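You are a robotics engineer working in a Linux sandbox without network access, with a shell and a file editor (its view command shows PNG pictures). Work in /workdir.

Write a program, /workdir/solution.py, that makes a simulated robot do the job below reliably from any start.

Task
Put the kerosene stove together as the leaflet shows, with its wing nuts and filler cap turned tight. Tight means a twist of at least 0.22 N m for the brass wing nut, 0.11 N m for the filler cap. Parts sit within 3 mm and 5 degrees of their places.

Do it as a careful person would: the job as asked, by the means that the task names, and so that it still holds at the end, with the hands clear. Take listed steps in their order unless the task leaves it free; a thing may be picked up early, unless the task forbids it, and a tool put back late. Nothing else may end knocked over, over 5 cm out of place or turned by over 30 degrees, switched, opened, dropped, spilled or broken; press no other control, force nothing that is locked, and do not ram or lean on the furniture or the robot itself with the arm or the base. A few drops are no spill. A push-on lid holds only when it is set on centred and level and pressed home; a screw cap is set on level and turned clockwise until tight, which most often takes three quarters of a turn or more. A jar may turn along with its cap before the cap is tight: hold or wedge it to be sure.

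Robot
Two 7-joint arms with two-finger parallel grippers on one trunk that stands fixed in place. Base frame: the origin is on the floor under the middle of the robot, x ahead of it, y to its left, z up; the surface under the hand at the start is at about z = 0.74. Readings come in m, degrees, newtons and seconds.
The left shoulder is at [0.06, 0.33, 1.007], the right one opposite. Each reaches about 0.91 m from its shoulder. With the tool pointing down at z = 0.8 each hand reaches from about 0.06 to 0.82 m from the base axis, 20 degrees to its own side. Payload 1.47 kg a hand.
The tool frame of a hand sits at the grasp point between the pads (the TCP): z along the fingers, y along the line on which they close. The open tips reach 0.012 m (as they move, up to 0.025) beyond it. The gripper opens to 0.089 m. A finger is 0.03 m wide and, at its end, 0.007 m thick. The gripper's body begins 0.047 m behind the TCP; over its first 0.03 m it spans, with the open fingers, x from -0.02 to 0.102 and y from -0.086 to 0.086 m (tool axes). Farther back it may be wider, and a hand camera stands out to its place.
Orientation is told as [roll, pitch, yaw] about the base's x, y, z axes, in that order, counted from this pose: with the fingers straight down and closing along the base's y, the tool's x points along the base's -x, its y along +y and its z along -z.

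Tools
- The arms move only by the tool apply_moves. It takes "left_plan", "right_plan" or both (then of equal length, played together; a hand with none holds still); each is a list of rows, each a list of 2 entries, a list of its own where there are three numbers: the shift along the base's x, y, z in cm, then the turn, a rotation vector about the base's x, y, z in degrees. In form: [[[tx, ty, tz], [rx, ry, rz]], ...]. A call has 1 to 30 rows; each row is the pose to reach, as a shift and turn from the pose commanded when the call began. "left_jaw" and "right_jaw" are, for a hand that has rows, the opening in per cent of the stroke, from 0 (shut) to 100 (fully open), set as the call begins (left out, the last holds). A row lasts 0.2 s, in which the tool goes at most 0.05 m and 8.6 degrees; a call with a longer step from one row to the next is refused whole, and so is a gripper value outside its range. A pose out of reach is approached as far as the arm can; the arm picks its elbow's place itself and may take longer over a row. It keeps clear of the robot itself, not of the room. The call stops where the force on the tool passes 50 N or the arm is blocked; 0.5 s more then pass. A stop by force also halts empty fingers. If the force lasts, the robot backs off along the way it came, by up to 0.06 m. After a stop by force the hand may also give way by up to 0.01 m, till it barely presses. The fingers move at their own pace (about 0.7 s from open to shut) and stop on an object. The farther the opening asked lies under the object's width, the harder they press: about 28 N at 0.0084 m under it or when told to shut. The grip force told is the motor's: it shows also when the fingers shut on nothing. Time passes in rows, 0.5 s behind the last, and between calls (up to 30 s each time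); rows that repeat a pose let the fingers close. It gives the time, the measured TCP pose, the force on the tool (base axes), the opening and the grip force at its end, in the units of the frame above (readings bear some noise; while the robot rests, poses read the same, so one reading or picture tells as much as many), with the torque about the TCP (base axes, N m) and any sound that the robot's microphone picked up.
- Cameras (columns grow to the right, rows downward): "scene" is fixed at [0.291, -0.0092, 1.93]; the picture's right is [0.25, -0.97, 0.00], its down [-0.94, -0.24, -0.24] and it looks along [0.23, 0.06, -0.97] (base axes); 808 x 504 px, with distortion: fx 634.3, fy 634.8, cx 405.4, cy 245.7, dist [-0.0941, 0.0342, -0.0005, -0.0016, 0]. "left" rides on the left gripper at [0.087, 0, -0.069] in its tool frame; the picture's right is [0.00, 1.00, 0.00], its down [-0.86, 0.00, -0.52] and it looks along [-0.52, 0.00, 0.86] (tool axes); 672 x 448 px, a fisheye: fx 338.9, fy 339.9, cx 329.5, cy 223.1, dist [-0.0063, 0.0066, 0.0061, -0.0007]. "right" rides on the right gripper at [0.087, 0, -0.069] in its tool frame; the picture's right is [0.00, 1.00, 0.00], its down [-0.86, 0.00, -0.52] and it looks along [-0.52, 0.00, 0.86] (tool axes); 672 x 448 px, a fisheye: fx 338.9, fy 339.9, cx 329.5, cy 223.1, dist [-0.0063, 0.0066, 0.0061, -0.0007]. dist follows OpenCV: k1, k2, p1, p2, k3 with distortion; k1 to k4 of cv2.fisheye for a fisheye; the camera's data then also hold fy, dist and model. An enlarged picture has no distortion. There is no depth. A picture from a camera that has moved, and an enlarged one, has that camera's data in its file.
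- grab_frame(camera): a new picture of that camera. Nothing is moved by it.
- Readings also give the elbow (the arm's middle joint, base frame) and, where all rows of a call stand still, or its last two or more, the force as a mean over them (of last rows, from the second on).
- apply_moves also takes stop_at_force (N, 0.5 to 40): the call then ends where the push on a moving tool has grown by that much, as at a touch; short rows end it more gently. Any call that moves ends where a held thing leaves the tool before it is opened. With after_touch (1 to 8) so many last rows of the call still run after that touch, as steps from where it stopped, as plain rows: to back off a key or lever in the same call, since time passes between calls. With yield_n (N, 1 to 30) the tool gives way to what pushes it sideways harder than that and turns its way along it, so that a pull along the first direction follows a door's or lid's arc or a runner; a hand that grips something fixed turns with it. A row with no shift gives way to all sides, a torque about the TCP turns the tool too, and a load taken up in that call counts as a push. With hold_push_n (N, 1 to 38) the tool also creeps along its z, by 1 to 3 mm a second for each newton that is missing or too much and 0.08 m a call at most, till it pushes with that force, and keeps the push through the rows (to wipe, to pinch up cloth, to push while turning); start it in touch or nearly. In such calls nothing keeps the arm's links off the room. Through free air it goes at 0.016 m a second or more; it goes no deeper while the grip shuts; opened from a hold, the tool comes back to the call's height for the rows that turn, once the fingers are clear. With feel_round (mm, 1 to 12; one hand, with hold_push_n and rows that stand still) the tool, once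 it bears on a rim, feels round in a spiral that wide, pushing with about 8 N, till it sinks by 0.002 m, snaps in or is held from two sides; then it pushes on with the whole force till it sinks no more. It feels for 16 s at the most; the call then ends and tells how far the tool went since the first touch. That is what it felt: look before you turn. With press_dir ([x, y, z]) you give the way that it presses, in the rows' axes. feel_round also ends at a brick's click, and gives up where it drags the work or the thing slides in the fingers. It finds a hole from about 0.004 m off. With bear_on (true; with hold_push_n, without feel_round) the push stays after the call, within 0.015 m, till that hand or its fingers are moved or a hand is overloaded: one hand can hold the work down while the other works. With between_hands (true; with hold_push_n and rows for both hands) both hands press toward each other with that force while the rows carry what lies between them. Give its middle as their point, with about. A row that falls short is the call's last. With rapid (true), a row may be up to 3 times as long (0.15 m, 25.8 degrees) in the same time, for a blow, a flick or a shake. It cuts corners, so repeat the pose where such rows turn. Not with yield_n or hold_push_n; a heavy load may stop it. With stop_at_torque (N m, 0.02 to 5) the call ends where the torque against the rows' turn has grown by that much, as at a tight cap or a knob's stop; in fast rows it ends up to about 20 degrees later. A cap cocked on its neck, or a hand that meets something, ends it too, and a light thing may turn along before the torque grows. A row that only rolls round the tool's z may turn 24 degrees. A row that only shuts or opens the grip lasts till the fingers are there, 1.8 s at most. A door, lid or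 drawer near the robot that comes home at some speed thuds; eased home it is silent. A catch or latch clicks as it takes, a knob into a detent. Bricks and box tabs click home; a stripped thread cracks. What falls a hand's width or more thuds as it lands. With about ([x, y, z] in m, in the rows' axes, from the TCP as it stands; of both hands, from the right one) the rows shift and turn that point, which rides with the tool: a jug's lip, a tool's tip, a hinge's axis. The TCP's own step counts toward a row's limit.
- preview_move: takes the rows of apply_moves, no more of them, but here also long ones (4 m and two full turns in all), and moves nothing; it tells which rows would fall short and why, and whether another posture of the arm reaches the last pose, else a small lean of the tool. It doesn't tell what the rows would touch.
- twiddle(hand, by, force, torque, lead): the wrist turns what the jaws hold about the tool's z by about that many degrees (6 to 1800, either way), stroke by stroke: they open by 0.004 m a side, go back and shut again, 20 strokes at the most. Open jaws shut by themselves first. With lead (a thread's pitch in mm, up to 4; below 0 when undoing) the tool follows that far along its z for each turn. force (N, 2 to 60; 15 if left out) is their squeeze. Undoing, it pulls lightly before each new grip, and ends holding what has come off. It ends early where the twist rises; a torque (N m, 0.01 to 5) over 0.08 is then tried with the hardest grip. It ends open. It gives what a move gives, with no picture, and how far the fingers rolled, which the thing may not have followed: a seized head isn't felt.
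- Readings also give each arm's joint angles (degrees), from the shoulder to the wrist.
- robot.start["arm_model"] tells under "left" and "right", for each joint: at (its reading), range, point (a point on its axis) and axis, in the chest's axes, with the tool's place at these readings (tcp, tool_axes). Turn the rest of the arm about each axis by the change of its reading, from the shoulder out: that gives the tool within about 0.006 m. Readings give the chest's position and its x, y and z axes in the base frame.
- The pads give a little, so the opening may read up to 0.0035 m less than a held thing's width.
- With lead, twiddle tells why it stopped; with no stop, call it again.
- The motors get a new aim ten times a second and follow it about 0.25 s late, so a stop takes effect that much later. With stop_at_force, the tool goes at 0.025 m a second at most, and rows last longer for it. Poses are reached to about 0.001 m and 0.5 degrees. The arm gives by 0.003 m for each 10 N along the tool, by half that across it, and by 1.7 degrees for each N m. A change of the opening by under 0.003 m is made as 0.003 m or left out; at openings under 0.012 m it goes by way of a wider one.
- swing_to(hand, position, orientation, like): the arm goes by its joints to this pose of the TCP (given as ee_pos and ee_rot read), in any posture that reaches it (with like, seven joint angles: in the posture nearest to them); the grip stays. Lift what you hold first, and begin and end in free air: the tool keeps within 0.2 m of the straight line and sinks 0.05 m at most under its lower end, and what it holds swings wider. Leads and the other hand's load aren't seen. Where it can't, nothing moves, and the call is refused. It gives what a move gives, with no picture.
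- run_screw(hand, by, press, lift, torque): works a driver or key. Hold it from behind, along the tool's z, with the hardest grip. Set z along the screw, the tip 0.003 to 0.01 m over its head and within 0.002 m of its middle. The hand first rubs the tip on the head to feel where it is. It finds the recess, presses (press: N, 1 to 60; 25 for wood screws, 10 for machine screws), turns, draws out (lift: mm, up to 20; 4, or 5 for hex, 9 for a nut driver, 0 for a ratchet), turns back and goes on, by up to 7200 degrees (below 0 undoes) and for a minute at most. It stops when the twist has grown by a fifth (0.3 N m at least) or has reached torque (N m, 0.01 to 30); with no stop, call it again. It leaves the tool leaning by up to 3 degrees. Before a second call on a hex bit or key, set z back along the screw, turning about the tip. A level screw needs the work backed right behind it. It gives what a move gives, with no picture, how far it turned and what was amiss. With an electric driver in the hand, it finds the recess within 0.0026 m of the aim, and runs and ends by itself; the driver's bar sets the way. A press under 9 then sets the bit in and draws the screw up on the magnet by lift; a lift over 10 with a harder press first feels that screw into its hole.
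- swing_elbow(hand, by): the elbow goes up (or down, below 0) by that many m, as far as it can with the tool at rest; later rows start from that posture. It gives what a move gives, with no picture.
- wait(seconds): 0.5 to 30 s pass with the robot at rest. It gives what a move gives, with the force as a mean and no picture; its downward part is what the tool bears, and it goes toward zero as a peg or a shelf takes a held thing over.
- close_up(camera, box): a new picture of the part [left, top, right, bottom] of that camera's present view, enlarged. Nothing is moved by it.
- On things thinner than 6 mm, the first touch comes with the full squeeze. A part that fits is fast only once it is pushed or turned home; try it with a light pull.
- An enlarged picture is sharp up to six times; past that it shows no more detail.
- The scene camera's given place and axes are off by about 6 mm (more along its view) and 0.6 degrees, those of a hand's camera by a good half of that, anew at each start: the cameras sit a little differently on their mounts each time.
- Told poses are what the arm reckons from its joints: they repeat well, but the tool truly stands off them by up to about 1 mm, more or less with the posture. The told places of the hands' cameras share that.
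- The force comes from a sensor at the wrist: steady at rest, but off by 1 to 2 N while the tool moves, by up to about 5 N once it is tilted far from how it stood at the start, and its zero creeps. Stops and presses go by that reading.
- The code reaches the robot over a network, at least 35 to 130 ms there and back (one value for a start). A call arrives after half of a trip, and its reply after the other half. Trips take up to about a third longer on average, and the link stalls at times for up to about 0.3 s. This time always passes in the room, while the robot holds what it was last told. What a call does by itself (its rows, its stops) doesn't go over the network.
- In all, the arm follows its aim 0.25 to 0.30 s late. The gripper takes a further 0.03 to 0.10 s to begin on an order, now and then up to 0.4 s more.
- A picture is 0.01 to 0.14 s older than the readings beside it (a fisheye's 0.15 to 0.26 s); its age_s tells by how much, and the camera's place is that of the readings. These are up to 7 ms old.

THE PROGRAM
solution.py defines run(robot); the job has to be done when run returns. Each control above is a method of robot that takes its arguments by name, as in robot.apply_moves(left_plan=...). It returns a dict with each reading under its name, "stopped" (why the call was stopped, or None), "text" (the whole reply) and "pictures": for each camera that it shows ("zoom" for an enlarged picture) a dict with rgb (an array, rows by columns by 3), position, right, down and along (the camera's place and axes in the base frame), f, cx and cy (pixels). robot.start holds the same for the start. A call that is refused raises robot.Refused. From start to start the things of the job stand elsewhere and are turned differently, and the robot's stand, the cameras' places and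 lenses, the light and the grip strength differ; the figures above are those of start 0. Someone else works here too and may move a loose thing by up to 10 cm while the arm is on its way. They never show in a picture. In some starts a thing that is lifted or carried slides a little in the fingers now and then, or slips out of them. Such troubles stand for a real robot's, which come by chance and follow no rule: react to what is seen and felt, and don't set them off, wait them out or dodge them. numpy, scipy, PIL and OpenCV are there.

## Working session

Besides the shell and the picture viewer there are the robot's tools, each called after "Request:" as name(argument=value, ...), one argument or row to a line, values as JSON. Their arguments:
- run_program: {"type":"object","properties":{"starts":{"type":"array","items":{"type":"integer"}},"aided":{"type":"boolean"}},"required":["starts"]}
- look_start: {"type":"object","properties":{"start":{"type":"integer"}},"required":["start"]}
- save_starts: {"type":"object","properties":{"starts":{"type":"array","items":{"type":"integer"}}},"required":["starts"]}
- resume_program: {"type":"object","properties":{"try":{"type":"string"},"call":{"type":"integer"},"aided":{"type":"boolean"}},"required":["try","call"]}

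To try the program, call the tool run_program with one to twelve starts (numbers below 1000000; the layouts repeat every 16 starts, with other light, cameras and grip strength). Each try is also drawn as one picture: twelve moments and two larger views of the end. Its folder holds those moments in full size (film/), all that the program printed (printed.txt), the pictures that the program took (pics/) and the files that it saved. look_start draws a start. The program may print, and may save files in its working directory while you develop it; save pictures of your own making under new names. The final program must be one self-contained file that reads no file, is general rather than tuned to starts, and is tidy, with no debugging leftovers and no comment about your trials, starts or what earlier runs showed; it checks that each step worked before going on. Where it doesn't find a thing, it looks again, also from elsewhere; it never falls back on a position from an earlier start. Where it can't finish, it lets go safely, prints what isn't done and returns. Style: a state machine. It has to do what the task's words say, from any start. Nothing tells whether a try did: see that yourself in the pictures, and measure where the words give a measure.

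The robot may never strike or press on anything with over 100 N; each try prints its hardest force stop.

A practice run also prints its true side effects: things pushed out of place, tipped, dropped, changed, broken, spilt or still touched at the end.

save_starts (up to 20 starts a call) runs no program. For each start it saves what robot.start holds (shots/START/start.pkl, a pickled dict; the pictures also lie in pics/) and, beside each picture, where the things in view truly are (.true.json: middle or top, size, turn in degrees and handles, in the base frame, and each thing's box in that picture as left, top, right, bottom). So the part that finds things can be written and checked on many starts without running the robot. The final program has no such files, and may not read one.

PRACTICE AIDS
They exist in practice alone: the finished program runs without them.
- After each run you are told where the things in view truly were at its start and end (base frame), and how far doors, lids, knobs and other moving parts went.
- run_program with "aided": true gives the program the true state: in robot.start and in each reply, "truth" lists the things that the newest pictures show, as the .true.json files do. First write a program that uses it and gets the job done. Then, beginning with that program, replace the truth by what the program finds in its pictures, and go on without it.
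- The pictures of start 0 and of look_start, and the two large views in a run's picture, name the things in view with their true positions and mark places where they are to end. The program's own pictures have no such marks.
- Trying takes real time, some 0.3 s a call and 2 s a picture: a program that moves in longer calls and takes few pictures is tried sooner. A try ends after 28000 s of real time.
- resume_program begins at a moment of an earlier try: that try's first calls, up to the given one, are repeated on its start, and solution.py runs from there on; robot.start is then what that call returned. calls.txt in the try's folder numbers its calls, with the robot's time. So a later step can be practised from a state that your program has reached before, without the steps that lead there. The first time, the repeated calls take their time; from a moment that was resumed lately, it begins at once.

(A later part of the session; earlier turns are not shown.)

```bash
cd /workdir && cat src/c_vision.py src/d_arm.py
```

```text
# ------------------------------------------------------------------------------------------------ vision

class View:
    """A picture, with the pose of its camera and of the hand that carries it."""

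    def __init__(self, picture, hand, mount, white):
        axes = np.array([picture["right"], picture["down"], picture["along"]]).T
        self.told = frame(picture["position"])
        self.told[:3, :3] = Rotation.from_matrix(axes).as_matrix()
        self.pose = self.told @ mount
        self.hand, self.white = hand, white
        self.focal = np.array([picture["f"], picture.get("fy", picture["f"])])
        self.centre = np.array([picture["cx"], picture["cy"]])
        self.fisheye = np.array(picture["dist"]) if picture.get("model") == "fisheye" else None
        self.rgb = picture["rgb"]
        self.size = np.array(self.rgb.shape[1::-1])
        self.tones = cv2.GaussianBlur(np.sqrt(self.rgb.astype(np.float32) / 255), (0, 0), 0.8)

    @property
    def eye(self):
        return self.pose[:3, 3]

    def open_field(self):
        """1 where the picture shows the room, 0 where the hand or the lens's rim is in the way."""
        field = (cv2.blur(self.rgb.max(2), (5, 5)) > 3) * self.beside([self.hand])
        return cv2.erode(field, np.ones((9, 9), np.uint8), borderValue=0)

    def beside(self, things):
        """0 where the picture shows one of the things, 1 elsewhere."""
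        field = np.ones(self.rgb.shape[:2], np.float32)
        for thing in things:
            for solid in thing.shape.solids:
                pixels = self.project(carry(thing.pose, solid.skin(0.02)))
                cv2.fillConvexPoly(field, cv2.convexHull(np.clip(pixels, -3000, 3000).astype(np.int32)), 0)
        return field

    def pixels(self, seen):
        """Where points given in the camera's frame lie in the picture."""
        if self.fisheye is None:
            return seen[..., :2] / np.maximum(seen[..., 2:], 1e-6) * self.focal + self.centre
        aside = np.maximum(length(seen[..., :2]), 1e-12)
        angle = np.arctan2(aside, seen[..., 2])
        angle = angle * np.polyval([*self.fisheye[::-1], 1], np.minimum(angle, 1.3) ** 2)
        return seen[..., :2] * (angle / aside)[..., None] * self.focal + self.centre

    def project(self, points):
        return self.pixels((points - self.eye) @ self.pose[:3, :3])

    def apart(self, one, other):
        """How far a thing in one pose lies from itself in another, across the line of sight."""
        return length(np.cross(unit(one.skin - self.eye), other.skin - one.skin)).max()

    def inside(self, pixels, border=2):
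        return ((pixels > border) & (pixels < self.size - 1 - border)).all(-1)

    @staticmethod
    def sample(image, pixels):
        return cv2.remap(image, pixels.astype(np.float32), None, cv2.INTER_LINEAR)

    def visible_edges(self, thing, others):
        """The thing's edge points and tangents, in its own frame, that nothing hides from this camera."""
        eye = carry(inverse(thing.pose), self.eye[None])[0]
        edges = np.vstack([thing.shape.edges] + [flank.outline(eye) for flank in thing.shape.flanks])
        points = carry(thing.pose, edges[:, :3])
        return edges[self.inside(self.project(points)) & ~hidden(points, self.eye, (thing, self.hand, *others))]

    def contrast(self, poses, edges, grain):
        """For each of the poses, how much more the picture changes across the edges than along them."""
        pixels = self.project(carry(poses, edges[:, :3]))
        along = unit(self.project(carry(poses, edges[:, :3] + 0.1 * MM * edges[:, 3:])) - pixels)
        reach = max(1.2, 0.6 * grain * self.focal[0] / length(poses[0, :3, 3] - self.eye))
        across, lengthwise = (length(self.sample(self.tones, pixels + way) - self.sample(self.tones, pixels - way))
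                              for way in (reach * along[..., ::-1] * (1, -1), reach * along))
        return (self.sample(self.open_field, pixels) * (np.minimum(across, 0.25) - np.minimum(lengthwise, 0.25))).mean(1)

    def trace(self, placed, edges, reach):
        """Looks across each edge point, up to reach to either side, for the picture's own edge."""
        seen = carry(placed, edges[:, :3])
        pixels = self.pixels(seen)
        along = unit(self.pixels(carry(placed, edges[:, :3] + 0.1 * MM * edges[:, 3:])) - pixels)
        normals = along[:, ::-1] * (1, -1)
        scale = self.focal[0] / np.median(length(seen))
        wide = max(2.0, reach * scale)
        steps = np.arange(-math.ceil(wide) - 1.5, math.ceil(wide) + 1.6, 0.5)
        lines = pixels[:, None] + steps[:, None] * normals[:, None]
        profile = sum(self.sample(self.tones, lines + aside * along[:, None]) for aside in (-1.5, 0, 1.5)) / 3
        contrast, steps = length(profile[:, 4:] - profile[:, :-4]), steps[2:-2]
        before, here, after = contrast[:, :-2], contrast[:, 1:-1], contrast[:, 2:]
        peaks = np.where((here > before) & (here >= after), np.sqrt(here), 0)
        best = np.arange(len(edges)), np.argmax(peaks * np.exp(-(steps[1:-1] / wide) ** 2), 1)
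        bend = np.minimum(before[best] - 2 * here[best] + after[best], -1e-6)
        offsets = steps[1:-1][best[1]] + 0.25 * (before[best] - after[best]) / bend
        found = (peaks[best] ** 2 > 0.025) & self.inside(pixels, wide + 3)
        return pixels + offsets[:, None] * normals, normals, found, scale


@dataclass
class Match:
    """How well a fitted model lies on the picture: the share and number of its edge points that do, of those shown."""
    share: float
    count: int
    shown: int


def solve(thing, views, others, place, spread, reaches, guides=None):
    """Fits parameters so that the thing's edges fall on those of the views.

    place(x) gives the thing's pose in each camera's frame, spread how far each parameter may be from zero,
    reaches how far from the model an edge is looked for in each round. The first round looks at the guides, if given.
    """
    spread = np.array(spread, float)
    x = np.zeros(len(spread))
    match = Match(0.0, 0, 0)
    for reach in reaches:
        traced, total = [], 0
        for index, (view, placed) in enumerate(zip(views, guides or place(x * spread))):
            edges = view.visible_edges(thing.at(view.pose @ placed), others)
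            if len(edges):
                pixels, normals, found, scale = view.trace(placed, edges, reach)
                noise = max(0.5, 0.15 * MM * scale)
                traced.append((index, edges[found, :3], pixels[found], normals[found] / noise))
                total += len(edges)

        def misfit(trial):
            poses = place(trial * spread)
            return np.concatenate([np.zeros(0)] + [dot(views[index].pixels(carry(poses[index], points)) - pixels, normals)
                                                   for index, points, pixels, normals in traced])

        errors, guides = misfit(x), None
        slopes = np.stack([(misfit(x + 0.01 * axis) - errors) / 0.01 for axis in np.eye(len(x))], 1)
        change = np.zeros(len(x))
        for tolerance in np.geomspace(np.percentile(np.r_[np.abs(errors), 0], 75) + 4 * reach / MM, 1.0, 7):
            weights = 0.25 / (1 + ((errors + slopes @ change) / tolerance) ** 2) ** 1.5
            change = -np.linalg.solve(slopes.T * weights @ slopes + np.eye(len(x)), slopes.T * weights @ errors + x)
        x += change
        count = int((np.abs(misfit(x)) < 2).sum())
        match = Match(count / max(total, 1), count, total)
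    return x * spread, match


SEEN, PLAIN, CLEAR = 0.4, 0.55, 0.7
ON_TABLE = (10 * MM, 10 * MM, 0.1 * MM, 0.05, 0.05, 10)
FINE = np.array([2, 1.2, 0.7, 0.5]) * MM
COARSE = np.r_[4 * MM, 3 * MM, FINE]


def fit(thing, views, others=(), spread=ON_TABLE, about=None, reaches=FINE):
    """The thing's pose as the views show it, free by spread along and about the axes of the frame about.

    The model's size is a little free too, so that a small error in it isn't taken for a change of distance.
    """
    about = frame(thing.position) if about is None else about
    rest = inverse(about) @ thing.pose
    cameras = [inverse(view.pose) @ about for view in views]
    middle = frame(thing.shape.middle)

    def place(x):
        pose = twist(x[:6]) @ rest @ middle @ np.diag([1 + x[6]] * 3 + [1]) @ inverse(middle)
        return [camera @ pose for camera in cameras]

    x, match = solve(thing, views, others, place, [*spread, 0.3 * MM / thing.shape.reach], reaches)
    pose = about @ twist(x[:6]) @ rest
    if not thing.shape.period and abs(pose[2, 2]) > 0.9:
        pose = pose @ frame(yaw=-bearing((inverse(thing.pose) @ pose)[:3, 0]))
    return pose, match


def best_fit(thing, poses, *arguments):
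    """The best of the fits that begin at each of the poses."""
    return max((fit(thing.at(pose), *arguments) for pose in poses), key=lambda fitted: fitted[1].share * fitted[1].count)


def best_place(thing, views, others, yaws=(0,), steps=0, grain=1.3 * MM, about=None):
    """The thing, turned about its spot and shifted by up to steps grains, where its edges lie on the most contrast."""
    about = thing.spot if about is None else about
    shifts = frame(grain * np.array(list(itertools.product(*[range(-steps, steps + 1)] * 2, [0]))))
    best = -np.inf, thing
    for pose in about @ frame(yaw=np.array(yaws)) @ inverse(about) @ thing.pose:
        poses, scores = shifts @ pose, np.zeros(len(shifts))
        for view in views:
            edges = view.visible_edges(thing.at(pose), others)
            if len(edges):
                scores += view.contrast(poses, edges[::1 + len(edges) * len(poses) * len(yaws) // 500000], grain)
        if scores.max() > max(best[0], 0):
            best = scores.max(), thing.at(poses[np.argmax(scores)])
    return best[1]


def fit_mount(thing, views, others, mount):
    """The way a hand's camera sits on its mount, from views of one thing from several sides."""
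    about = frame(thing.position)
    rest = inverse(about) @ thing.pose

    def place(x):
        pose, seat = about @ twist(x[:6]) @ rest, mount @ twist(x[6:12])
        return [inverse(view.told @ seat @ twist(play)) @ pose for view, play in zip(views, x[12:].reshape(-1, 6))]

    spread = [10 * MM, 10 * MM, 0.3 * MM, 0.03, 0.03, 5] + [3 * MM, 3 * MM, 6 * MM] + [0.5] * 3
    spread += ([0.2 * MM] * 3 + [0.03] * 3) * len(views)
    guides = [inverse(view.pose) @ fit(best_place(thing, [view], others, steps=15), [view], others,
                                       (5 * MM, 5 * MM, 8 * MM, 1, 1, 1.5), reaches=COARSE)[0] for view in views]
    x, match = solve(thing, views, others, place, spread, np.r_[MM, FINE], guides)
    return about @ twist(x[:6]) @ rest, mount @ twist(x[6:12]), match


def ramp(values, low, high):
    return np.clip((values - low) / (high - low), 0, 1)


def dark_specks(light):
    return cv2.blur(cv2.morphologyEx(light, cv2.MORPH_BLACKHAT, np.ones((3, 3), np.uint8)), (5, 5))


COLOURS = {
    "green": lambda red, blue, light: ramp(-red, 0.1, 0.3),
    "red": lambda red, blue, light: ramp(red, 0.4, 0.65),
    "brass": lambda red, blue, light: ramp(-blue, 0.12, 0.45) * ramp(-red, -0.5, -0.35),
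    "wood": lambda red, blue, light: ramp(red, 0.04, 0.11) * ramp(-blue, 0.0, 0.08) * ramp(-red, -0.45, -0.35),
    "black": lambda red, blue, light: ramp(-light, 0.4, 0.9) * ramp(-np.abs(red), -0.3, -0.15),
    "pierced": lambda red, blue, light: ramp(dark_specks(light), 0.02, 0.08) * ramp(-np.abs(red), -0.15, -0.08),
}


@dataclass
class Looks:
    """How a part shows from above at a slant: edges and a coloured band round its heart, at one level (all in mm).

    They are round, or oblong if longer tells by how much each end lies farther out than the sides. The same colour
    just beyond the band counts against the part, by the factor apart.
    """
    level: float
    edges: tuple = ()
    colour: str = None
    band: tuple = (0, 0)
    longer: float = 0
    apart: float = 1
    slant: float = 0


LOOKS = {
    "tank": [Looks(98, (27, 41, 64))],
    "plate": [Looks(7, (62, 120), "green", (66, 116))],
    "pan ring": [Looks(10, (54, 72), "black", (56, 70))],
    "chimney": [Looks(84, (57, 60)), Looks(75, (60,), "black", (0, 54), longer=-18, slant=90)],
    "wide sleeve": [Looks(78, (43, 46)), Looks(60, (46,), "pierced", (0, 38), longer=-7, slant=90)],
    "narrow sleeve": [Looks(68, (23, 26)), Looks(33, (26,), "pierced", (0, 20), longer=8, slant=90)],
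    "spreader": [Looks(9, (28,), "brass", (0, 26)), Looks(18, (), "brass", (0, 22), slant=137)],
    "rack": [Looks(28, (), "wood", (0, 23), longer=95)],
    "cap": [Looks(17, (15,), "red", (0, 14)), Looks(20, (), "red", (0, 11), slant=90)],
    "dipstick": [Looks(8, (), "red", (0, 7), apart=2.5, slant=83.5)],
    "nut": [Looks(9, (), "brass", (0, 8))],
    "wick": [Looks(4, (4,), "brass", (0, 3), longer=23, slant=90)],
}
CELL = 2 * MM
FAINT, SURE = 0.1, 0.28


def table_colour(views):
    """The colour that one camera gives to the bare table."""
    points = np.array(list(itertools.product(span(0.3, 0.8, 0.01), span(-0.45, 0.45, 0.01), [TABLE])))
    colours = np.vstack([view.sample(view.rgb, pixels[view.inside(pixels)][None])[0]
                         for view in views for pixels in [view.project(points)]]) + 4.0
    ratio = colours[:, 1] / colours[:, 0]
    plain = colours[(ratio > 0.72) & (ratio < 1.15)]
    return np.median(plain[plain[:, 1] > np.percentile(plain[:, 1], 35)], 0)


def coloured(rgb, white, colour):
    """How much each pixel has the colour, from 0 to 1, judged against the table's."""
    red, green, blue = np.moveaxis(np.log((rgb + np.float32(4)) / white.astype(np.float32)), -1, 0)
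    return COLOURS[colour](red - green, blue - green, green)


def from_above(views, others, window, level):
    """For each view, the window of a level plane as it shows from straight above, and the weight of each cell."""
    cells = np.stack(np.meshgrid(*(np.arange(low, high, CELL) for low, high in zip(*window)), [TABLE + level],
                                 indexing="ij"), -1)[:, :, 0].astype(np.float32)
    for view in views:
        pixels = view.project(cells)
        sharpness = view.focal[0] / length(cells - view.eye) ** 2
        weight = view.sample(view.open_field * view.beside(others), pixels) * sharpness ** 2
        if weight.any():
            shrink = max(0.3, 0.4 * CELL * view.focal[0] / (view.eye[2] - TABLE - level))
            yield view, view.sample(cv2.GaussianBlur(view.rgb, (0, 0), shrink), pixels), weight.astype(np.float32)


def votes(looks, views, others, window):
    """How much each cell of the window looks like the part's middle, and the best turn of a long part there."""
    sums, total = 0, 1e-3
    for view, rgb, weight in from_above(views, others, window, looks.level * MM):
        tones = np.sqrt(rgb / np.float32(255))
        down, right = (cv2.Sobel(tones, -1, dx, 1 - dx) / 8 for dx in (0, 1))
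        strength = dot(down, down) + dot(right, right) + 0.02 ** 2
< truncated lines 297-360 >
...t)), chosen, near)
            if not overlaps(Thing(kind, shape, pose), near):
                found.append((vote * math.sqrt(match.share), Thing(kind, shape, pose)))
    return sorted((entry for entry in found if entry[0] >= FAINT), key=lambda entry: -entry[0])


def settle(thing, views, others):
    """The pose of a thing on the table whose place is roughly known, and whose turn is not unless it is the rack."""
    shape = thing.shape
    half = 5 if thing.kind == "rack" else (shape.period or 0) / 2 if thing.standing else 90 if shape.reach > 0.04 else 180
    if thing.standing and LOOKS[thing.kind][0].edges:
        thing = best_place(thing, views, others, steps=4)
        thing = best_place(thing, views, others, span(-half, half, 1.5), about=thing.pose)
    else:
        grain = np.clip(shape.reach / 15, 1.3 * MM, 3.5 * MM)
        thing = best_place(thing, views, others, span(-half, half, math.degrees(grain / shape.reach)), 4, grain)
    return fit_on_table(thing, views, others)


def fit_on_table(thing, views, others):
    """The pose of a thing that rests on the table."""
    if thing.standing:
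        return fit(thing, views, others, reaches=COARSE)
    return fit(thing, views, others, (5 * MM, 5 * MM, 0.2 * MM, 5 if thing.shape.period else 0.01, 1.5, 10), thing.spot, COARSE)


def find_near(thing, views, others):
    """The pose of a thing that rests on the table within some millimetres of where it is thought to be."""
    pose, match = fit_on_table(thing, views, others)
    settled, better = settle(thing.at(pose), views, others)
    return (settled, better) if better.share > match.share + 0.03 else (pose, match)


def find_lie(thing, views, others):
    """The pose of a thing that rests about where it is thought to be, on whichever of its sides."""
    poses = [thing.pose] + [thing.spot @ resting(thing.kind, lie.slant)
                            for lie in LIES[thing.kind] if lie.on_table and lie is not lie_of(thing)]
    return max((find_near(thing.at(pose), views, others) for pose in poses),
               key=lambda fitted: fitted[1].share ** 2 * fitted[1].count)


def search_stove(stove, parts, view, others):
    """The pose of a stove that was moved, found by the highest of its parts that are round about its middle."""
    landmark = max((part for part in parts if part.shape.radius > 0.04), key=lambda part: part.top[2])
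    looks = LOOKS[landmark.kind][0]
    looks = replace(looks, level=looks.level + (landmark.position[2] - TABLE) / MM)
    window = np.array(around(stove.position, 0.27))
    scores = votes(looks, [view], [], window)[0]
    spot = window[0] + CELL * np.array(np.unravel_index(np.argmax(scores), scores.shape))
    poses = frame((*spot, TABLE), yaw=bearing(stove.pose[:3, 0]) + np.arange(-30, 31, 5))
    return best_fit(stove, poses, [view], others, ON_TABLE, frame((*spot, TABLE)), COARSE)


def wicks_in(rack, views, others):
    """The wicks that stand in the rack, whose holes lie toward one of its ends."""
    def stocked(yaw):
        wicks = [Thing("wick", SHAPES["wick"], rack.pose @ frame(yaw=yaw) @ frame(np.array(hole) * MM))
                 for hole in RACK_HOLES]
        spread = (MM, MM, 0.1 * MM, 0.1, 0.1, 0.1)
        fits = [fit(wick, clearest(views, wick.middle + (0, 0, 0.02), others), others, spread) for wick in wicks]
        return [(wick, match.share) for wick, (_, match) in zip(wicks, fits) if match.share >= SEEN]
    return [wick for wick, _ in max(stocked(0), stocked(180), key=lambda stock: sum(share for _, share in stock))]


# -------------------------------------------------------------------------------------------------- arms

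STROKE = 0.089
REST_HEIGHT = 1.16
CAMERA = frame((0.087, 0, -0.069), pitch=-31.17) @ frame(yaw=90)


def straight(start, end, step=0.04, turn=8.0):
    """Poses along the straight way from one pose to another."""
    shift, rotation = step_between(start, end)
    count = max(1, math.ceil(length(shift) / step), math.ceil(length(rotation) / turn))
    poses = np.array([twist(np.r_[0, 0, 0, rotation * (index + 1) / count]) @ start for index in range(count)])
    poses[:, :3, 3] = start[:3, 3] + shift * np.arange(1, count + 1)[:, None] / count
    return poses


class Link:
    """The robot and its newest readings."""

    def __init__(self, robot):
        self.robot, self.readings = robot, dict(robot.start)

    def call(self, control, **arguments):
        try:
            reply = getattr(self.robot, control)(**arguments)
        except self.robot.Refused as refusal:
            raise Trouble(f"{control} was refused: {refusal}") from None
        self.readings.update(reply)
        return reply


@dataclass
class Load:
    """What a hand holds, with its pose in the tool frame: now, and as it was taken."""
    thing: Thing
    pose: np.ndarray
    grip: Grip
    taken: np.ndarray = None


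class Arm:
    """One arm with its gripper and camera."""

    UPPER, FOREARM, HAND = (0.293, 0.0525), (0.3425, 0.0775), (0.247, 0.076)

    def __init__(self, link, side):
        self.link, self.side = link, side
        self.outward = 1 if side == "left" else -1
        self.shoulder = np.array([0.06, 0.33 * self.outward, 1.007])
        self.aim = self.pose
        self.mount = np.eye(4)
        self.white = None
        self.lens = View(link.readings["pictures"][side], None, self.mount, None)
        self.load = None

    def reading(self, name):
        return np.array(self.link.readings[f"{self.side}_{name}"], float)

    @property
    def pose(self):
        return tool_pose(self.reading("ee_pos"), *self.reading("ee_rot"))

    @property
    def opening(self):
        return float(self.reading("width"))

    @property
    def yaw(self):
        return tool_angles(self.aim)[2]

    @property
    def holding(self):
        return self.load is not None and abs(self.opening - self.load.grip.width) < LOOSE

    def joints(self, poses):
        """The joint angles that give the poses with the elbow straight up, and how much room they and the body leave."""
        across, along = poses[..., :3, 0], poses[..., :3, 2]
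        hub = poses[..., :3, 3] - self.HAND[0] * along - self.shoulder
        upper, lower = math.hypot(*self.UPPER), math.hypot(*self.FOREARM)
        kinks = math.atan2(*self.UPPER[::-1]), math.atan2(*self.FOREARM[::-1])
        forearm = unit(hub * (1, 1, 0))
        for _ in range(10):
            offset = unit(forearm - dot(forearm, along)[..., None] * along)
            wrist = hub - self.HAND[1] * offset
            reach, heading = length(wrist), np.arctan2(wrist[..., 1], wrist[..., 0])
            elbow = np.arccos(np.clip((upper ** 2 + lower ** 2 - reach ** 2) / (2 * upper * lower), -1, 1)) - sum(kinks)
            lift = (np.arctan2(length(wrist[..., :2]), wrist[..., 2]) - kinks[0]
                    - np.arccos(np.clip((upper ** 2 + reach ** 2 - lower ** 2) / (2 * upper * reach), -1, 1)))
            slope = lift + np.pi - elbow
            forearm = np.stack([np.sin(slope) * np.cos(heading), np.sin(slope) * np.sin(heading), np.cos(slope)], -1)
        normal = np.stack([-np.sin(heading), np.cos(heading), 0 * heading], -1)
        hinge = unit(np.cross(forearm, along))
        roll = np.arctan2(dot(np.cross(normal, hinge), forearm), dot(normal, hinge))
        bend = np.arccos(np.clip(dot(forearm, along), -1, 1))
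        spin = np.arctan2(dot(np.cross(offset, across), along), dot(offset, across))
        angles = np.degrees(np.stack([heading, lift, 0 * lift, np.pi - elbow, roll, bend, spin], -1))
        room = np.min([(upper + lower - 0.006 - reach) * 400, (length(wrist[..., :2]) - 0.12) * 400,
                       174 - angles[..., 3], angles[..., 5] - 12, 110 - np.abs(angles[..., 4]),
                       152 - np.abs(angles[..., 6]), 110 - np.abs(angles[..., 0]),
                       (length((hub + self.shoulder) * (1, 0.4, 0)) - 0.1) * 400,
                       (length(hub[..., :2] + (0, 2 * self.shoulder[1])) - 0.25) * 250], 0)
        return angles * np.where(np.arange(7) % 2, 1, -self.outward), room

    def room(self, poses):
        """Roughly how many degrees the tightest joint has to spare at each pose; below zero it is out of reach."""
        return self.joints(poses)[1]

    def within_reach(self, pose, room):
        """The pose, drawn in toward the shoulder or pushed out from it until the joints have that much room."""
        outward = unit((pose[:3, 3] - self.shoulder) * (1, 1, 0))
        poses = frame(np.array(sorted(span(-0.2, 0.12, 0.005), key=abs))[:, None] * outward) @ pose
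        return poses[np.argmax((self.room(poses) >= room) & self.reaches_as_it_is(poses))]

    def swept(self, waypoints, step, turn):
        """Poses along the way through the waypoints, going round the shoulder and never past the wrist's stop."""
        offset, angles = waypoints[:, :3, 3] - self.shoulder, tool_angles(waypoints)
        spin = wrap(angles[:, 2] - bearing(offset) - 180)
        knots = np.column_stack([bearing(offset), length(offset[:, :2]), offset[:, 2], angles[:, :2], spin])
        shares = np.linspace(0, len(knots) - 1, 60 * len(knots) - 59)
        for _ in range(2):
            heading, radius, height, roll, pitch, spin = (np.interp(shares, range(len(knots)), k) for k in knots.T)
            offset = np.column_stack([radius * np.cos(np.radians(heading)), radius * np.sin(np.radians(heading)), height])
            poses = tool_pose(self.shoulder + offset, roll, pitch, spin + heading + 180)
            shifts, turns = step_between(poses[:-1], poses[1:])
            rows = np.r_[0, np.cumsum(np.maximum(length(shifts) / step, length(turns) / turn) + 1e-9)]
            shares = np.interp(np.linspace(0, rows[-1], math.ceil(rows[-1]) + 1), rows, shares)
        return poses[1:]

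    def follow(self, poses, opening=None, **options):
        """Goes through the poses, one a row; tells why the robot stopped on the way, if it did."""
        poses = np.reshape(poses, (-1, 4, 4))
        if opening is not None:
            options[f"{self.side}_jaw"] = float(np.clip(100 * opening / STROKE, 0, 100))
        while len(poses):
            shifts, turns = step_between(self.aim, poses[:30])
            for index in range(1, len(turns)):
                if length(turns[index] - turns[index - 1]) > 180:
                    turns[index] *= 1 - 360 / length(turns[index])
            count = max(1, int(np.argmax(np.r_[length(turns), 360] > 200)))
            rows = [[(100 * shift).tolist(), turn.tolist()] for shift, turn in zip(shifts[:count], turns[:count])]
            stopped = self.link.call("apply_moves", **{f"{self.side}_plan": rows}, **options)["stopped"]
            self.aim, poses = poses[count - 1], poses[count:]
            if stopped or not self.is_at(self.aim):
                self.aim = self.pose
                return stopped or "it fell short"
        return None

    def is_at(self, pose):
        shift, turn = step_between(self.pose, pose)
        return length(shift) < 8 * MM and length(turn) < 5

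    @property
    def twisted(self):
        """Whether the shoulder has wound itself up, so that its first joint may soon reach a stop."""
        return abs(self.reading("joint angles")[0] - self.joints(self.pose)[0][0]) > 70

    def reaches_as_it_is(self, poses):
        """Whether the poses need no other posture: on a twisted shoulder the elbow can't go to the side."""
        hub = poses[..., :3, 3] - self.HAND[0] * poses[..., :3, 2] - self.shoulder
        return self.twisted * np.hypot(hub[..., 1], length(hub[..., ::2]) - self.UPPER[0]) < 0.425

    def go(self, pose, opening=None, step=0.04, **options):
        return self.follow(straight(self.aim, pose, step), opening, **options)

    def touch(self, *poses, force=4.0, step=5 * MM):
        """Goes slowly from pose to pose; tells whether it met something on the way."""
        legs = [straight(*ends, step) for ends in itertools.pairwise([self.aim, *poses])]
        return bool(self.follow(np.vstack(legs), stop_at_force=force))

    def set_jaws(self, opening):
        self.follow(self.aim, opening)

    def line_up(self, pose):
        if self.go(pose, step=0.015):
            raise Trouble(f"the {self.side} hand was stopped while lining up")

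    def roll(self, pose, angle, pace, **options):
        """Takes up the pose, then turns the wrist clockwise by the angle, at most by pace in a row."""
        poses = pose @ frame(yaw=span(0, angle, pace))
        return self.follow([*straight(self.aim, pose), *poses[1:], poses[-1]], **options)

    def rise(self, height):
        """Goes straight up, by as much of the height as is within reach."""
        poses = straight(self.aim, shifted(self.aim, z=height), 0.02)
        poses = poses[:max(1, int(np.argmin(np.r_[self.room(poses), -np.inf] > min(0, self.room(self.aim) - 1))))]
        return self.follow([*poses, poses[-1]])

    def swing(self, pose):
        """Goes by the joints to a pose in free air, into the posture with the elbow up."""
        reply = self.link.call("swing_to", hand=self.side, position=pose[:3, 3].tolist(),
                               orientation=tool_angles(pose).tolist(), like=self.joints(pose)[0].tolist())
        self.aim = self.pose if reply["stopped"] else pose
        if reply["stopped"]:
            raise Trouble(f"the {self.side} arm was stopped in a swing ({reply['stopped']})")

    @property
    def rest_pose(self):
        return self.round_shoulder(22, 0.31, REST_HEIGHT)

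    def round_shoulder(self, heading, radius, height, pitch=0.0):
        """A pose with the camera on the far side; the heading counts toward the arm's own side."""
        heading *= self.outward
        return tool_pose((*(self.shoulder[:2] + polar(radius, heading)), height), 0, pitch, heading + 180)

    def hand(self, pose=None, opening=None):
        shape = hand_shape(self.opening if opening is None else opening)
        return Thing("hand", shape, self.pose if pose is None else pose)

    def look(self, points=None, margin=0.0):
        """A picture from the hand's camera: the whole view, or an enlarged one of the points and a margin round them."""
        if points is None:
            picture = self.link.call("grab_frame", camera=self.side)["pictures"][self.side]
            return View(picture, self.hand(), self.mount, self.white)
        seen = carry(inverse(self.pose @ CAMERA @ self.mount), points)
        pixels, size, border = self.lens.pixels(seen), self.lens.size, 8 + margin * self.lens.focal / length(seen).min()
        low, high = np.clip(pixels.min(0) - border, 0, size), np.clip(pixels.max(0) + border, 0, size)
        half = np.clip((high - low).max() / 2, 45, size.min() / 2)
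        middle = np.clip((low + high) / 2, half, size - half)
        box = [int(value) for value in (*(middle - half), *(middle + half))]
        picture = self.link.call("close_up", camera=self.side, box=box)["pictures"]["zoom"]
        return View(picture, self.hand(), self.mount, self.white)
```

```bash
cd /workdir && sed -n 225,337p src/a_geometry.py; sed -n 290,362p src/c_vision.py; cat src/e_bench.py
```

```text
        outward = dot(unit(self.edge[:, :2]), sight[:, :2])
        below, above = (outward * rise - sight[:, 2] * run for run, rise in self.slopes)
        return self.edge[below * above < 0]


def lathe(*profile):
    """The flanks and shoulders of a round part, from its profile as pairs of radius and height."""
    flanks = [Flank((a[0], b[0]), (a[1] + 1, b[1] - 1)) for a, b in zip(profile, profile[1:]) if b[1] - a[1] > 5]
    return flanks + [Shoulder(*corner) for corner in zip(profile, profile[1:], profile[2:])]


class Shape:
    """Solids, for what a thing fills and hides, and edges, for what a camera sees of it.

    It looks the same again after a turn about z by its period; a round shape has none. It is found by its heart.
    """

    def __init__(self, solids, edges=(), flanks=(), period=None, step=7 * MM, heart=None):
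        self.solids, self.flanks, self.period = solids, flanks, period
        self.edges = np.vstack([np.zeros((0, 6)), *edges])
        self.skin = np.vstack([solid.skin(step) for solid in solids])
        self.radius = length(self.skin[:, :2]).max()
        self.bounds = self.skin.min(0), self.skin.max(0)
        self.middle = np.mean(self.bounds, 0)
        self.heart = np.array([0, 0, heart or self.middle[2]])
        self.reach = length(self.skin - self.middle).max()


@dataclass(eq=False)
class Thing:
    kind: str
    shape: Shape
    pose: np.ndarray

    @property
    def position(self):
        return self.pose[:3, 3]

    @property
    def middle(self):
        return self.pose[:3, :3] @ self.shape.middle + self.position

    @property
    def standing(self):
        return lean(self.pose) < 45

    @property
    def spot(self):
        """The level frame on the table under the heart; a lying thing's top points along its x."""
        heart = self.pose[:3, :3] @ self.shape.heart + self.position
        return frame((*heart[:2], TABLE), yaw=bearing(self.pose[:3, 2 if abs(self.pose[2, 2]) < 0.9 else 0]))

    @property
    def top(self):
        return self.pose[:3, 2] * self.shape.bounds[1][2] + self.position

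    @property
    def skin(self):
        return carry(self.pose, self.shape.skin)

    @property
    def edges(self):
        return carry(self.pose, self.shape.edges[:, :3])

    def at(self, pose):
        return Thing(self.kind, self.shape, pose)

    def extent(self, margin):
        """The lowest and the highest corner of an upright box round the thing."""
        half = np.abs(self.pose[:3, :3]) @ (self.shape.bounds[1] - self.shape.middle) + margin
        return self.middle - half, self.middle + half

    def distance(self, points, within=0.05):
        """How far the points are from the thing, told up to a limit."""
        local = (points - self.position) @ self.pose[:3, :3]
        near = ((local > self.shape.bounds[0] - within) & (local < self.shape.bounds[1] + within)).all(-1)
        distances = np.full(near.shape, within)
        if near.any():
            local = local[near]
            distances[near] = np.minimum(within, np.min([solid.distance(local) for solid in self.shape.solids], 0))
        return distances

    def hides(self, points, rays, reach):
        inward = inverse(self.pose)
        points, rays = carry(inward, points), rays @ inward[:3, :3].T
        return np.any([solid.hides(points, rays, reach) for solid in self.shape.solids], 0)

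    def joined(self, parts):
        """The thing with the parts on it, as one thing to look at."""
        parts = [part.at(inverse(self.pose) @ part.pose) for part in parts]
        shape = copy.copy(self.shape)
        shape.solids = shape.solids + parts
        shape.edges = np.vstack([shape.edges] + [
            np.hstack([part.edges, part.shape.edges[:, 3:] @ part.pose[:3, :3].T]) for part in parts])
        return Thing(self.kind, shape, self.pose)


def overlaps(thing, others):
    """Whether the thing reaches into one of the others, or is one of them seen twice."""
    return any(other.distance(thing.skin).min() < -4 * MM
               or (other.kind == thing.kind and length(other.middle - thing.middle) < 8 * MM) for other in others)


def hidden(points, eyes, blockers):
    """Whether one of the blockers stands between each point and its eye."""
    points, eyes = np.broadcast_arrays(points, eyes)
    rays, reach, blocked = unit(eyes - points), length(eyes - points), np.zeros(len(points), bool)
    for blocker in blockers:
        along = np.clip(dot(blocker.middle - points, rays), 0, reach)
        near = ~blocked & (length(points + along[:, None] * rays - blocker.middle) < 1.2 * blocker.shape.reach)
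        if near.any():
            blocked[near] = blocker.hides(points[near], rays[near], reach[near])
    return blocked
def votes(looks, views, others, window):
    """How much each cell of the window looks like the part's middle, and the best turn of a long part there."""
    sums, total = 0, 1e-3
    for view, rgb, weight in from_above(views, others, window, looks.level * MM):
        tones = np.sqrt(rgb / np.float32(255))
        down, right = (cv2.Sobel(tones, -1, dx, 1 - dx) / 8 for dx in (0, 1))
        strength = dot(down, down) + dot(right, right) + 0.02 ** 2
        layers = [(dot(down, down) - dot(right, right)) / strength, 2 * dot(down, right) / strength,
                  coloured(rgb, view.white, looks.colour) if looks.colour else 0 * weight]
        sums, total = sums + np.array(layers) * weight, total + weight
    if np.isscalar(sums):
        return np.zeros((1, 1)), np.zeros((1, 1))
    layers = (sums / total).astype(np.float32)
    extent = int((max([*looks.edges, looks.band[1]]) * (1.3 if looks.longer else 1) + max(0, looks.longer) + 16) * MM / CELL)
    x, y = np.mgrid[-extent:extent + 1, -extent:extent + 1] * CELL / MM

    def spread(layer, kernel):
        return cv2.filter2D(layer, -1, kernel.astype(np.float32), borderType=cv2.BORDER_CONSTANT)

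    def score(yaw):
        (cos, sin), parts = polar(1, yaw), []
        radius = (np.maximum(np.abs(x * cos + y * sin) - looks.longer, np.abs(y * cos - x * sin)) if looks.longer
                  else np.hypot(x, y))
        if looks.edges:
            rings = sum(np.exp(-((radius - edge) / 1.5) ** 2) for edge in looks.edges)
            angle = 2 * np.arctan2(*np.gradient(radius)[::-1])
            parts.append((spread(layers[0], rings * np.cos(angle)) + spread(layers[1], rings * np.sin(angle))) / rings.sum())
        if looks.colour:
            band = (radius >= looks.band[0]) & (radius <= looks.band[1])
            rim = (radius > looks.band[1] + 5) & (radius < looks.band[1] + 14)
            parts.append(spread(layers[2], band / band.sum() - looks.apart * rim / rim.sum()))
        return np.prod(np.maximum(parts, 0), 0) ** (1 / len(parts))

    yaws = np.arange(0, 180 if looks.longer else 1, 4)
    scores = np.array([score(yaw) for yaw in yaws], np.float32)
    return scores.max(0), yaws[scores.argmax(0)]


def clearest(views, point, others, count=3):
    """The views that show the point best."""
    def sharpness(view):
        pixel = view.project(point[None])
        shown = (view.inside(pixel, 15)[0] and view.sample(view.open_field, pixel[None])[0, 0] > 0.5
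                 and not hidden(point[None], view.eye, others)[0])
        return shown * view.focal[0] * (view.eye[2] - point[2]) / length(view.eye - point) ** 2
    return sorted((view for view in views if sharpness(view) > 0), key=sharpness, reverse=True)[:count]


def search(kind, looks, views, others, window, count=1):
    """The things of a kind and with these looks that seem to rest within the window, best first, each with its score.

    The search ends early once it is sure of as many as count.
    """
    shape = SHAPES[kind]
    border = int((shape.reach + 0.015) / CELL)
    window = np.array(window) + np.array([[-1], [1]]) * border * CELL
    scores, turns = votes(looks, views, [other for other in others if other.top[2] > TABLE + looks.level * MM], window)
    scores[:border] = scores[-border:] = scores[:, :border] = scores[:, -border:] = 0
    found = []
    for _ in range(count + 6):
        cell = np.unravel_index(np.argmax(scores), scores.shape)
        vote, place = float(scores[cell]), window[0] + CELL * np.array(cell)
        if vote < FAINT or sum(score >= max(vote, SURE) for score, _ in found) >= count:
            break
        cv2.circle(scores, (int(cell[1]), int(cell[0])), int(max(0.022, 0.6 * shape.radius) / CELL), 0, -1)
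        outward = bearing(place - window.mean(0)) * bool(looks.slant)
        spot = frame((*place, TABLE), yaw=outward + wrap(turns[cell] - outward, 180))
        near = [other for other in others if length(other.position - spot[:3, 3]) < 0.45]
        chosen = clearest(views, spot[:3, 3] + (0, 0, looks.level * MM), near)
        if chosen and all(other.distance(spot[None, :3, 3] + (0, 0, 2 * MM))[0] > 2 * MM for other in near):
            pose, match = settle(Thing(kind, shape, spot @ resting(kind, looks.slant)), chosen, near)
            if not overlaps(Thing(kind, shape, pose), near):
                found.append((vote * math.sqrt(match.share), Thing(kind, shape, pose)))


# ------------------------------------------------------------------------------------ the table and paths

ROOMY = 0.03
HEADROOM = TABLE + 0.265


def hull(points):
    return cv2.convexHull(points[:, :2].astype(np.float32))[:, 0]


def footprint(*things):
    return hull(np.vstack([thing.skin for thing in things]))


def outside(outline, point):
    """How far the point lies outside the outline; inside it is below zero."""
    return -cv2.pointPolygonTest(outline, (float(point[0]), float(point[1])), True)


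def gap(one, other):
    return min(outside(outline, point) for outline, points in ((one, other), (other, one)) for point in points)


class Bench:
    """What stands where, and the ways round it.

    The parts' common outline lies on the table, and neither the leaflet nor a wall stands within it.
    """

    def __init__(self, arms):
        self.arms = arms
        self.things = []
        self.holders = {}
        self.stake_out(np.float32([(0.1, -0.3), (0.7, -0.3), (0.7, 0.4), (0.1, 0.4)]))

    def stake_out(self, outline):
        """Notes the outline, and how far back and to the sides the hands may go."""
        xs, ys = np.linspace(outline, np.roll(outline, 1, 0), 30).reshape(-1, 2).T
        self.outline, self.across = outline, span(ys.min(), ys.max(), 0.02)
        self.back = np.where(np.abs(ys - self.across[:, None]) < 0.15, xs, 0).max(1) + 0.09
        self.sides = min(ys.min() - 0.22, -0.6), max(ys.max() + 0.22, 0.6)

    def all(self, kind):
        return [thing for thing in self.things if thing.kind == kind]

    @property
    def tank(self):
        return self.all("tank")[0]

    def others(self, *left_out):
        return [thing for thing in self.things if thing not in left_out]

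    def contents(self, holder):
        return [part for part in self.holders if self.holders[part] is holder]

    def put(self, thing, pose):
        """Notes a thing's pose; what sits in or on it goes along."""
        for part in self.contents(thing):
            part.pose = pose @ inverse(thing.pose) @ part.pose
        thing.pose = pose

    def loose(self, kind):
        return [thing for thing in self.all(kind) if self.holders.get(thing) is not self.tank]

    def forget(self, thing):
        for part in (*self.contents(thing), thing):
            self.things.remove(part)
            self.holders.pop(part, None)

    def clearance(self, poses, opening, obstacles, load=None):
        """How near the hand and its load come to anything at each pose; only the fingertips may near the table."""
        skin = hand_shape(opening).skin
        body = np.flatnonzero(skin[:, 2] < -0.015)
        if load:
            shape = load.thing.shape
            skin = np.vstack([skin, carry(load.pose, shape.skin[::max(1, len(shape.skin) // 600)])])
        points = carry(poses, skin)
        x, y, z = np.moveaxis(points, -1, 0).copy()
        nearest = np.maximum(np.interp(y, self.across, self.back) - x, z - HEADROOM).clip(max=ROOMY)
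        nearest = np.minimum(nearest, np.minimum(y - self.sides[0], self.sides[1] - y)) - (z < TABLE - 2 * MM)
        for thing in obstacles:
            low, high = thing.extent(ROOMY)
            near = (z < high[2]) & (y > low[1]) & (y < high[1]) & (x > low[0]) & (x < high[0])
            if near.any():
                nearest[near] = np.minimum(nearest[near], thing.distance(points[near], ROOMY))
        nearest[:, body] = np.minimum(nearest[:, body] - 2.5 * MM * (nearest[:, body] < ROOMY), z[:, body] - TABLE - 8 * MM)
        return nearest.min(-1)

    def obstacles(self, arm):
        return self.others(arm.load and arm.load.thing) + [other.hand() for other in self.arms if other is not arm]

    @staticmethod
    def route(arm, ends, clearance):
        """The rows of a way from one end to the other, up, across and down, or None if none is free."""
        slack, tightest = clearance(ends), min(0, arm.room(ends).min() - 1)

        def ways():
            low, high = np.sort(ends[:, 2, 3])
            if length(ends[1, :2, 3] - ends[0, :2, 3]) < 0.05:
                yield ends
            for height, room in itertools.product([*np.arange(high, 1.24, 0.035), *span(high, low, 0.05)[1:]], (2, 15)):
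                climbs = [[arm.within_reach(shifted(end, z=share * max(0, height - end[2, 3])), share * room)
                           for share in (0.25, 0.5, 0.75, 1)] for end in ends]
                across = arm.swept(np.array([climb[-1] for climb in climbs]), 0.15, 40)[:-1]
                yield np.array([ends[0], *climbs[0], *(arm.within_reach(pose, room) for pose in across),
                                *climbs[1][::-1], ends[1]])

        for way in ways():
            poses = arm.swept(way, 0.015, 6)
            allowed = [room + 0.2 * (length(shifts[:, :2]) + 2 * MM * length(turns))
                       for room, (shifts, turns) in zip(slack, (step_between(poses, end) for end in ends))]
            needed = np.minimum(np.min(allowed, 0), ROOMY) - 3 * MM
            if arm.room(poses).min() >= tightest and all(
                    (clearance(poses[part::4]) >= needed[part::4]).all() for part in range(min(4, len(poses)))):
                pace = arm.load.grip.pace if arm.load else 1
                return arm.swept(way, 0.04 * pace, 8 * pace)
        return None

    def move(self, arm, goal, opening=None):
        """Takes the hand, and what it holds, to the goal, if need be by way of its rest pose."""
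        widest, obstacles = max(arm.opening, opening or 0), self.obstacles(arm)
        for stops in ([arm.aim, goal], [arm.aim, arm.rest_pose, goal]):
            legs = [self.route(arm, np.array(ends), lambda poses: self.clearance(poses, widest, obstacles, arm.load))
                    for ends in zip(stops, stops[1:])]
            if all(leg is not None for leg in legs):
                stopped = arm.follow(np.vstack([*legs, goal[None]]), opening)
                if stopped:
                    raise Trouble(f"the {arm.side} hand was stopped on its way ({stopped})")
                return
        raise Trouble(f"the {arm.side} hand has no free way")

    def park(self, arm):
        if not arm.is_at(arm.rest_pose):
            self.move(arm, arm.rest_pose)

    def travel(self, arm, goal, opening=None):
        """Moves one hand, with the other one out of the way.

        Rows may twist the shoulder where the upper arm passes upright, so from rest it leans over by a swing.
        """
        for other in self.arms:
            if other is not arm:
                self.park(other)
        if not arm.reaches_as_it_is(shifted(goal, z=0.1)) if arm.load else arm.twisted or arm.is_at(arm.rest_pose):
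            self.park(arm)
            arm.swing(arm.round_shoulder(0, 0.53 if arm.joints(goal)[0][1] > 0 else 0.31, REST_HEIGHT))
        self.move(arm, goal, opening)

    def viewpoints(self, arm, point, distances):
        """Free poses from which the hand's camera faces the point, with the camera's lean from upright for each."""
        grid = np.array(list(itertools.product(range(0, 360, 20), (-15, 0, 15, 30, 45), (-25, 0, 25), distances)))
        poses = tool_pose((0, 0, 0), grid[:, 2], grid[:, 1], grid[:, 0])
        cameras = poses @ CAMERA
        poses[:, :3, 3] = point - grid[:, 3:] * cameras[:, :3, 2] - cameras[:, :3, 3]
        poses = poses[(arm.room(poses) > 8) & (poses[:, 2, 3] > TABLE + 0.14)]
        if len(poses):
            poses = poses[self.clearance(poses, arm.opening, self.obstacles(arm)) >= ROOMY]
        return poses, tilt(poses @ CAMERA)
```

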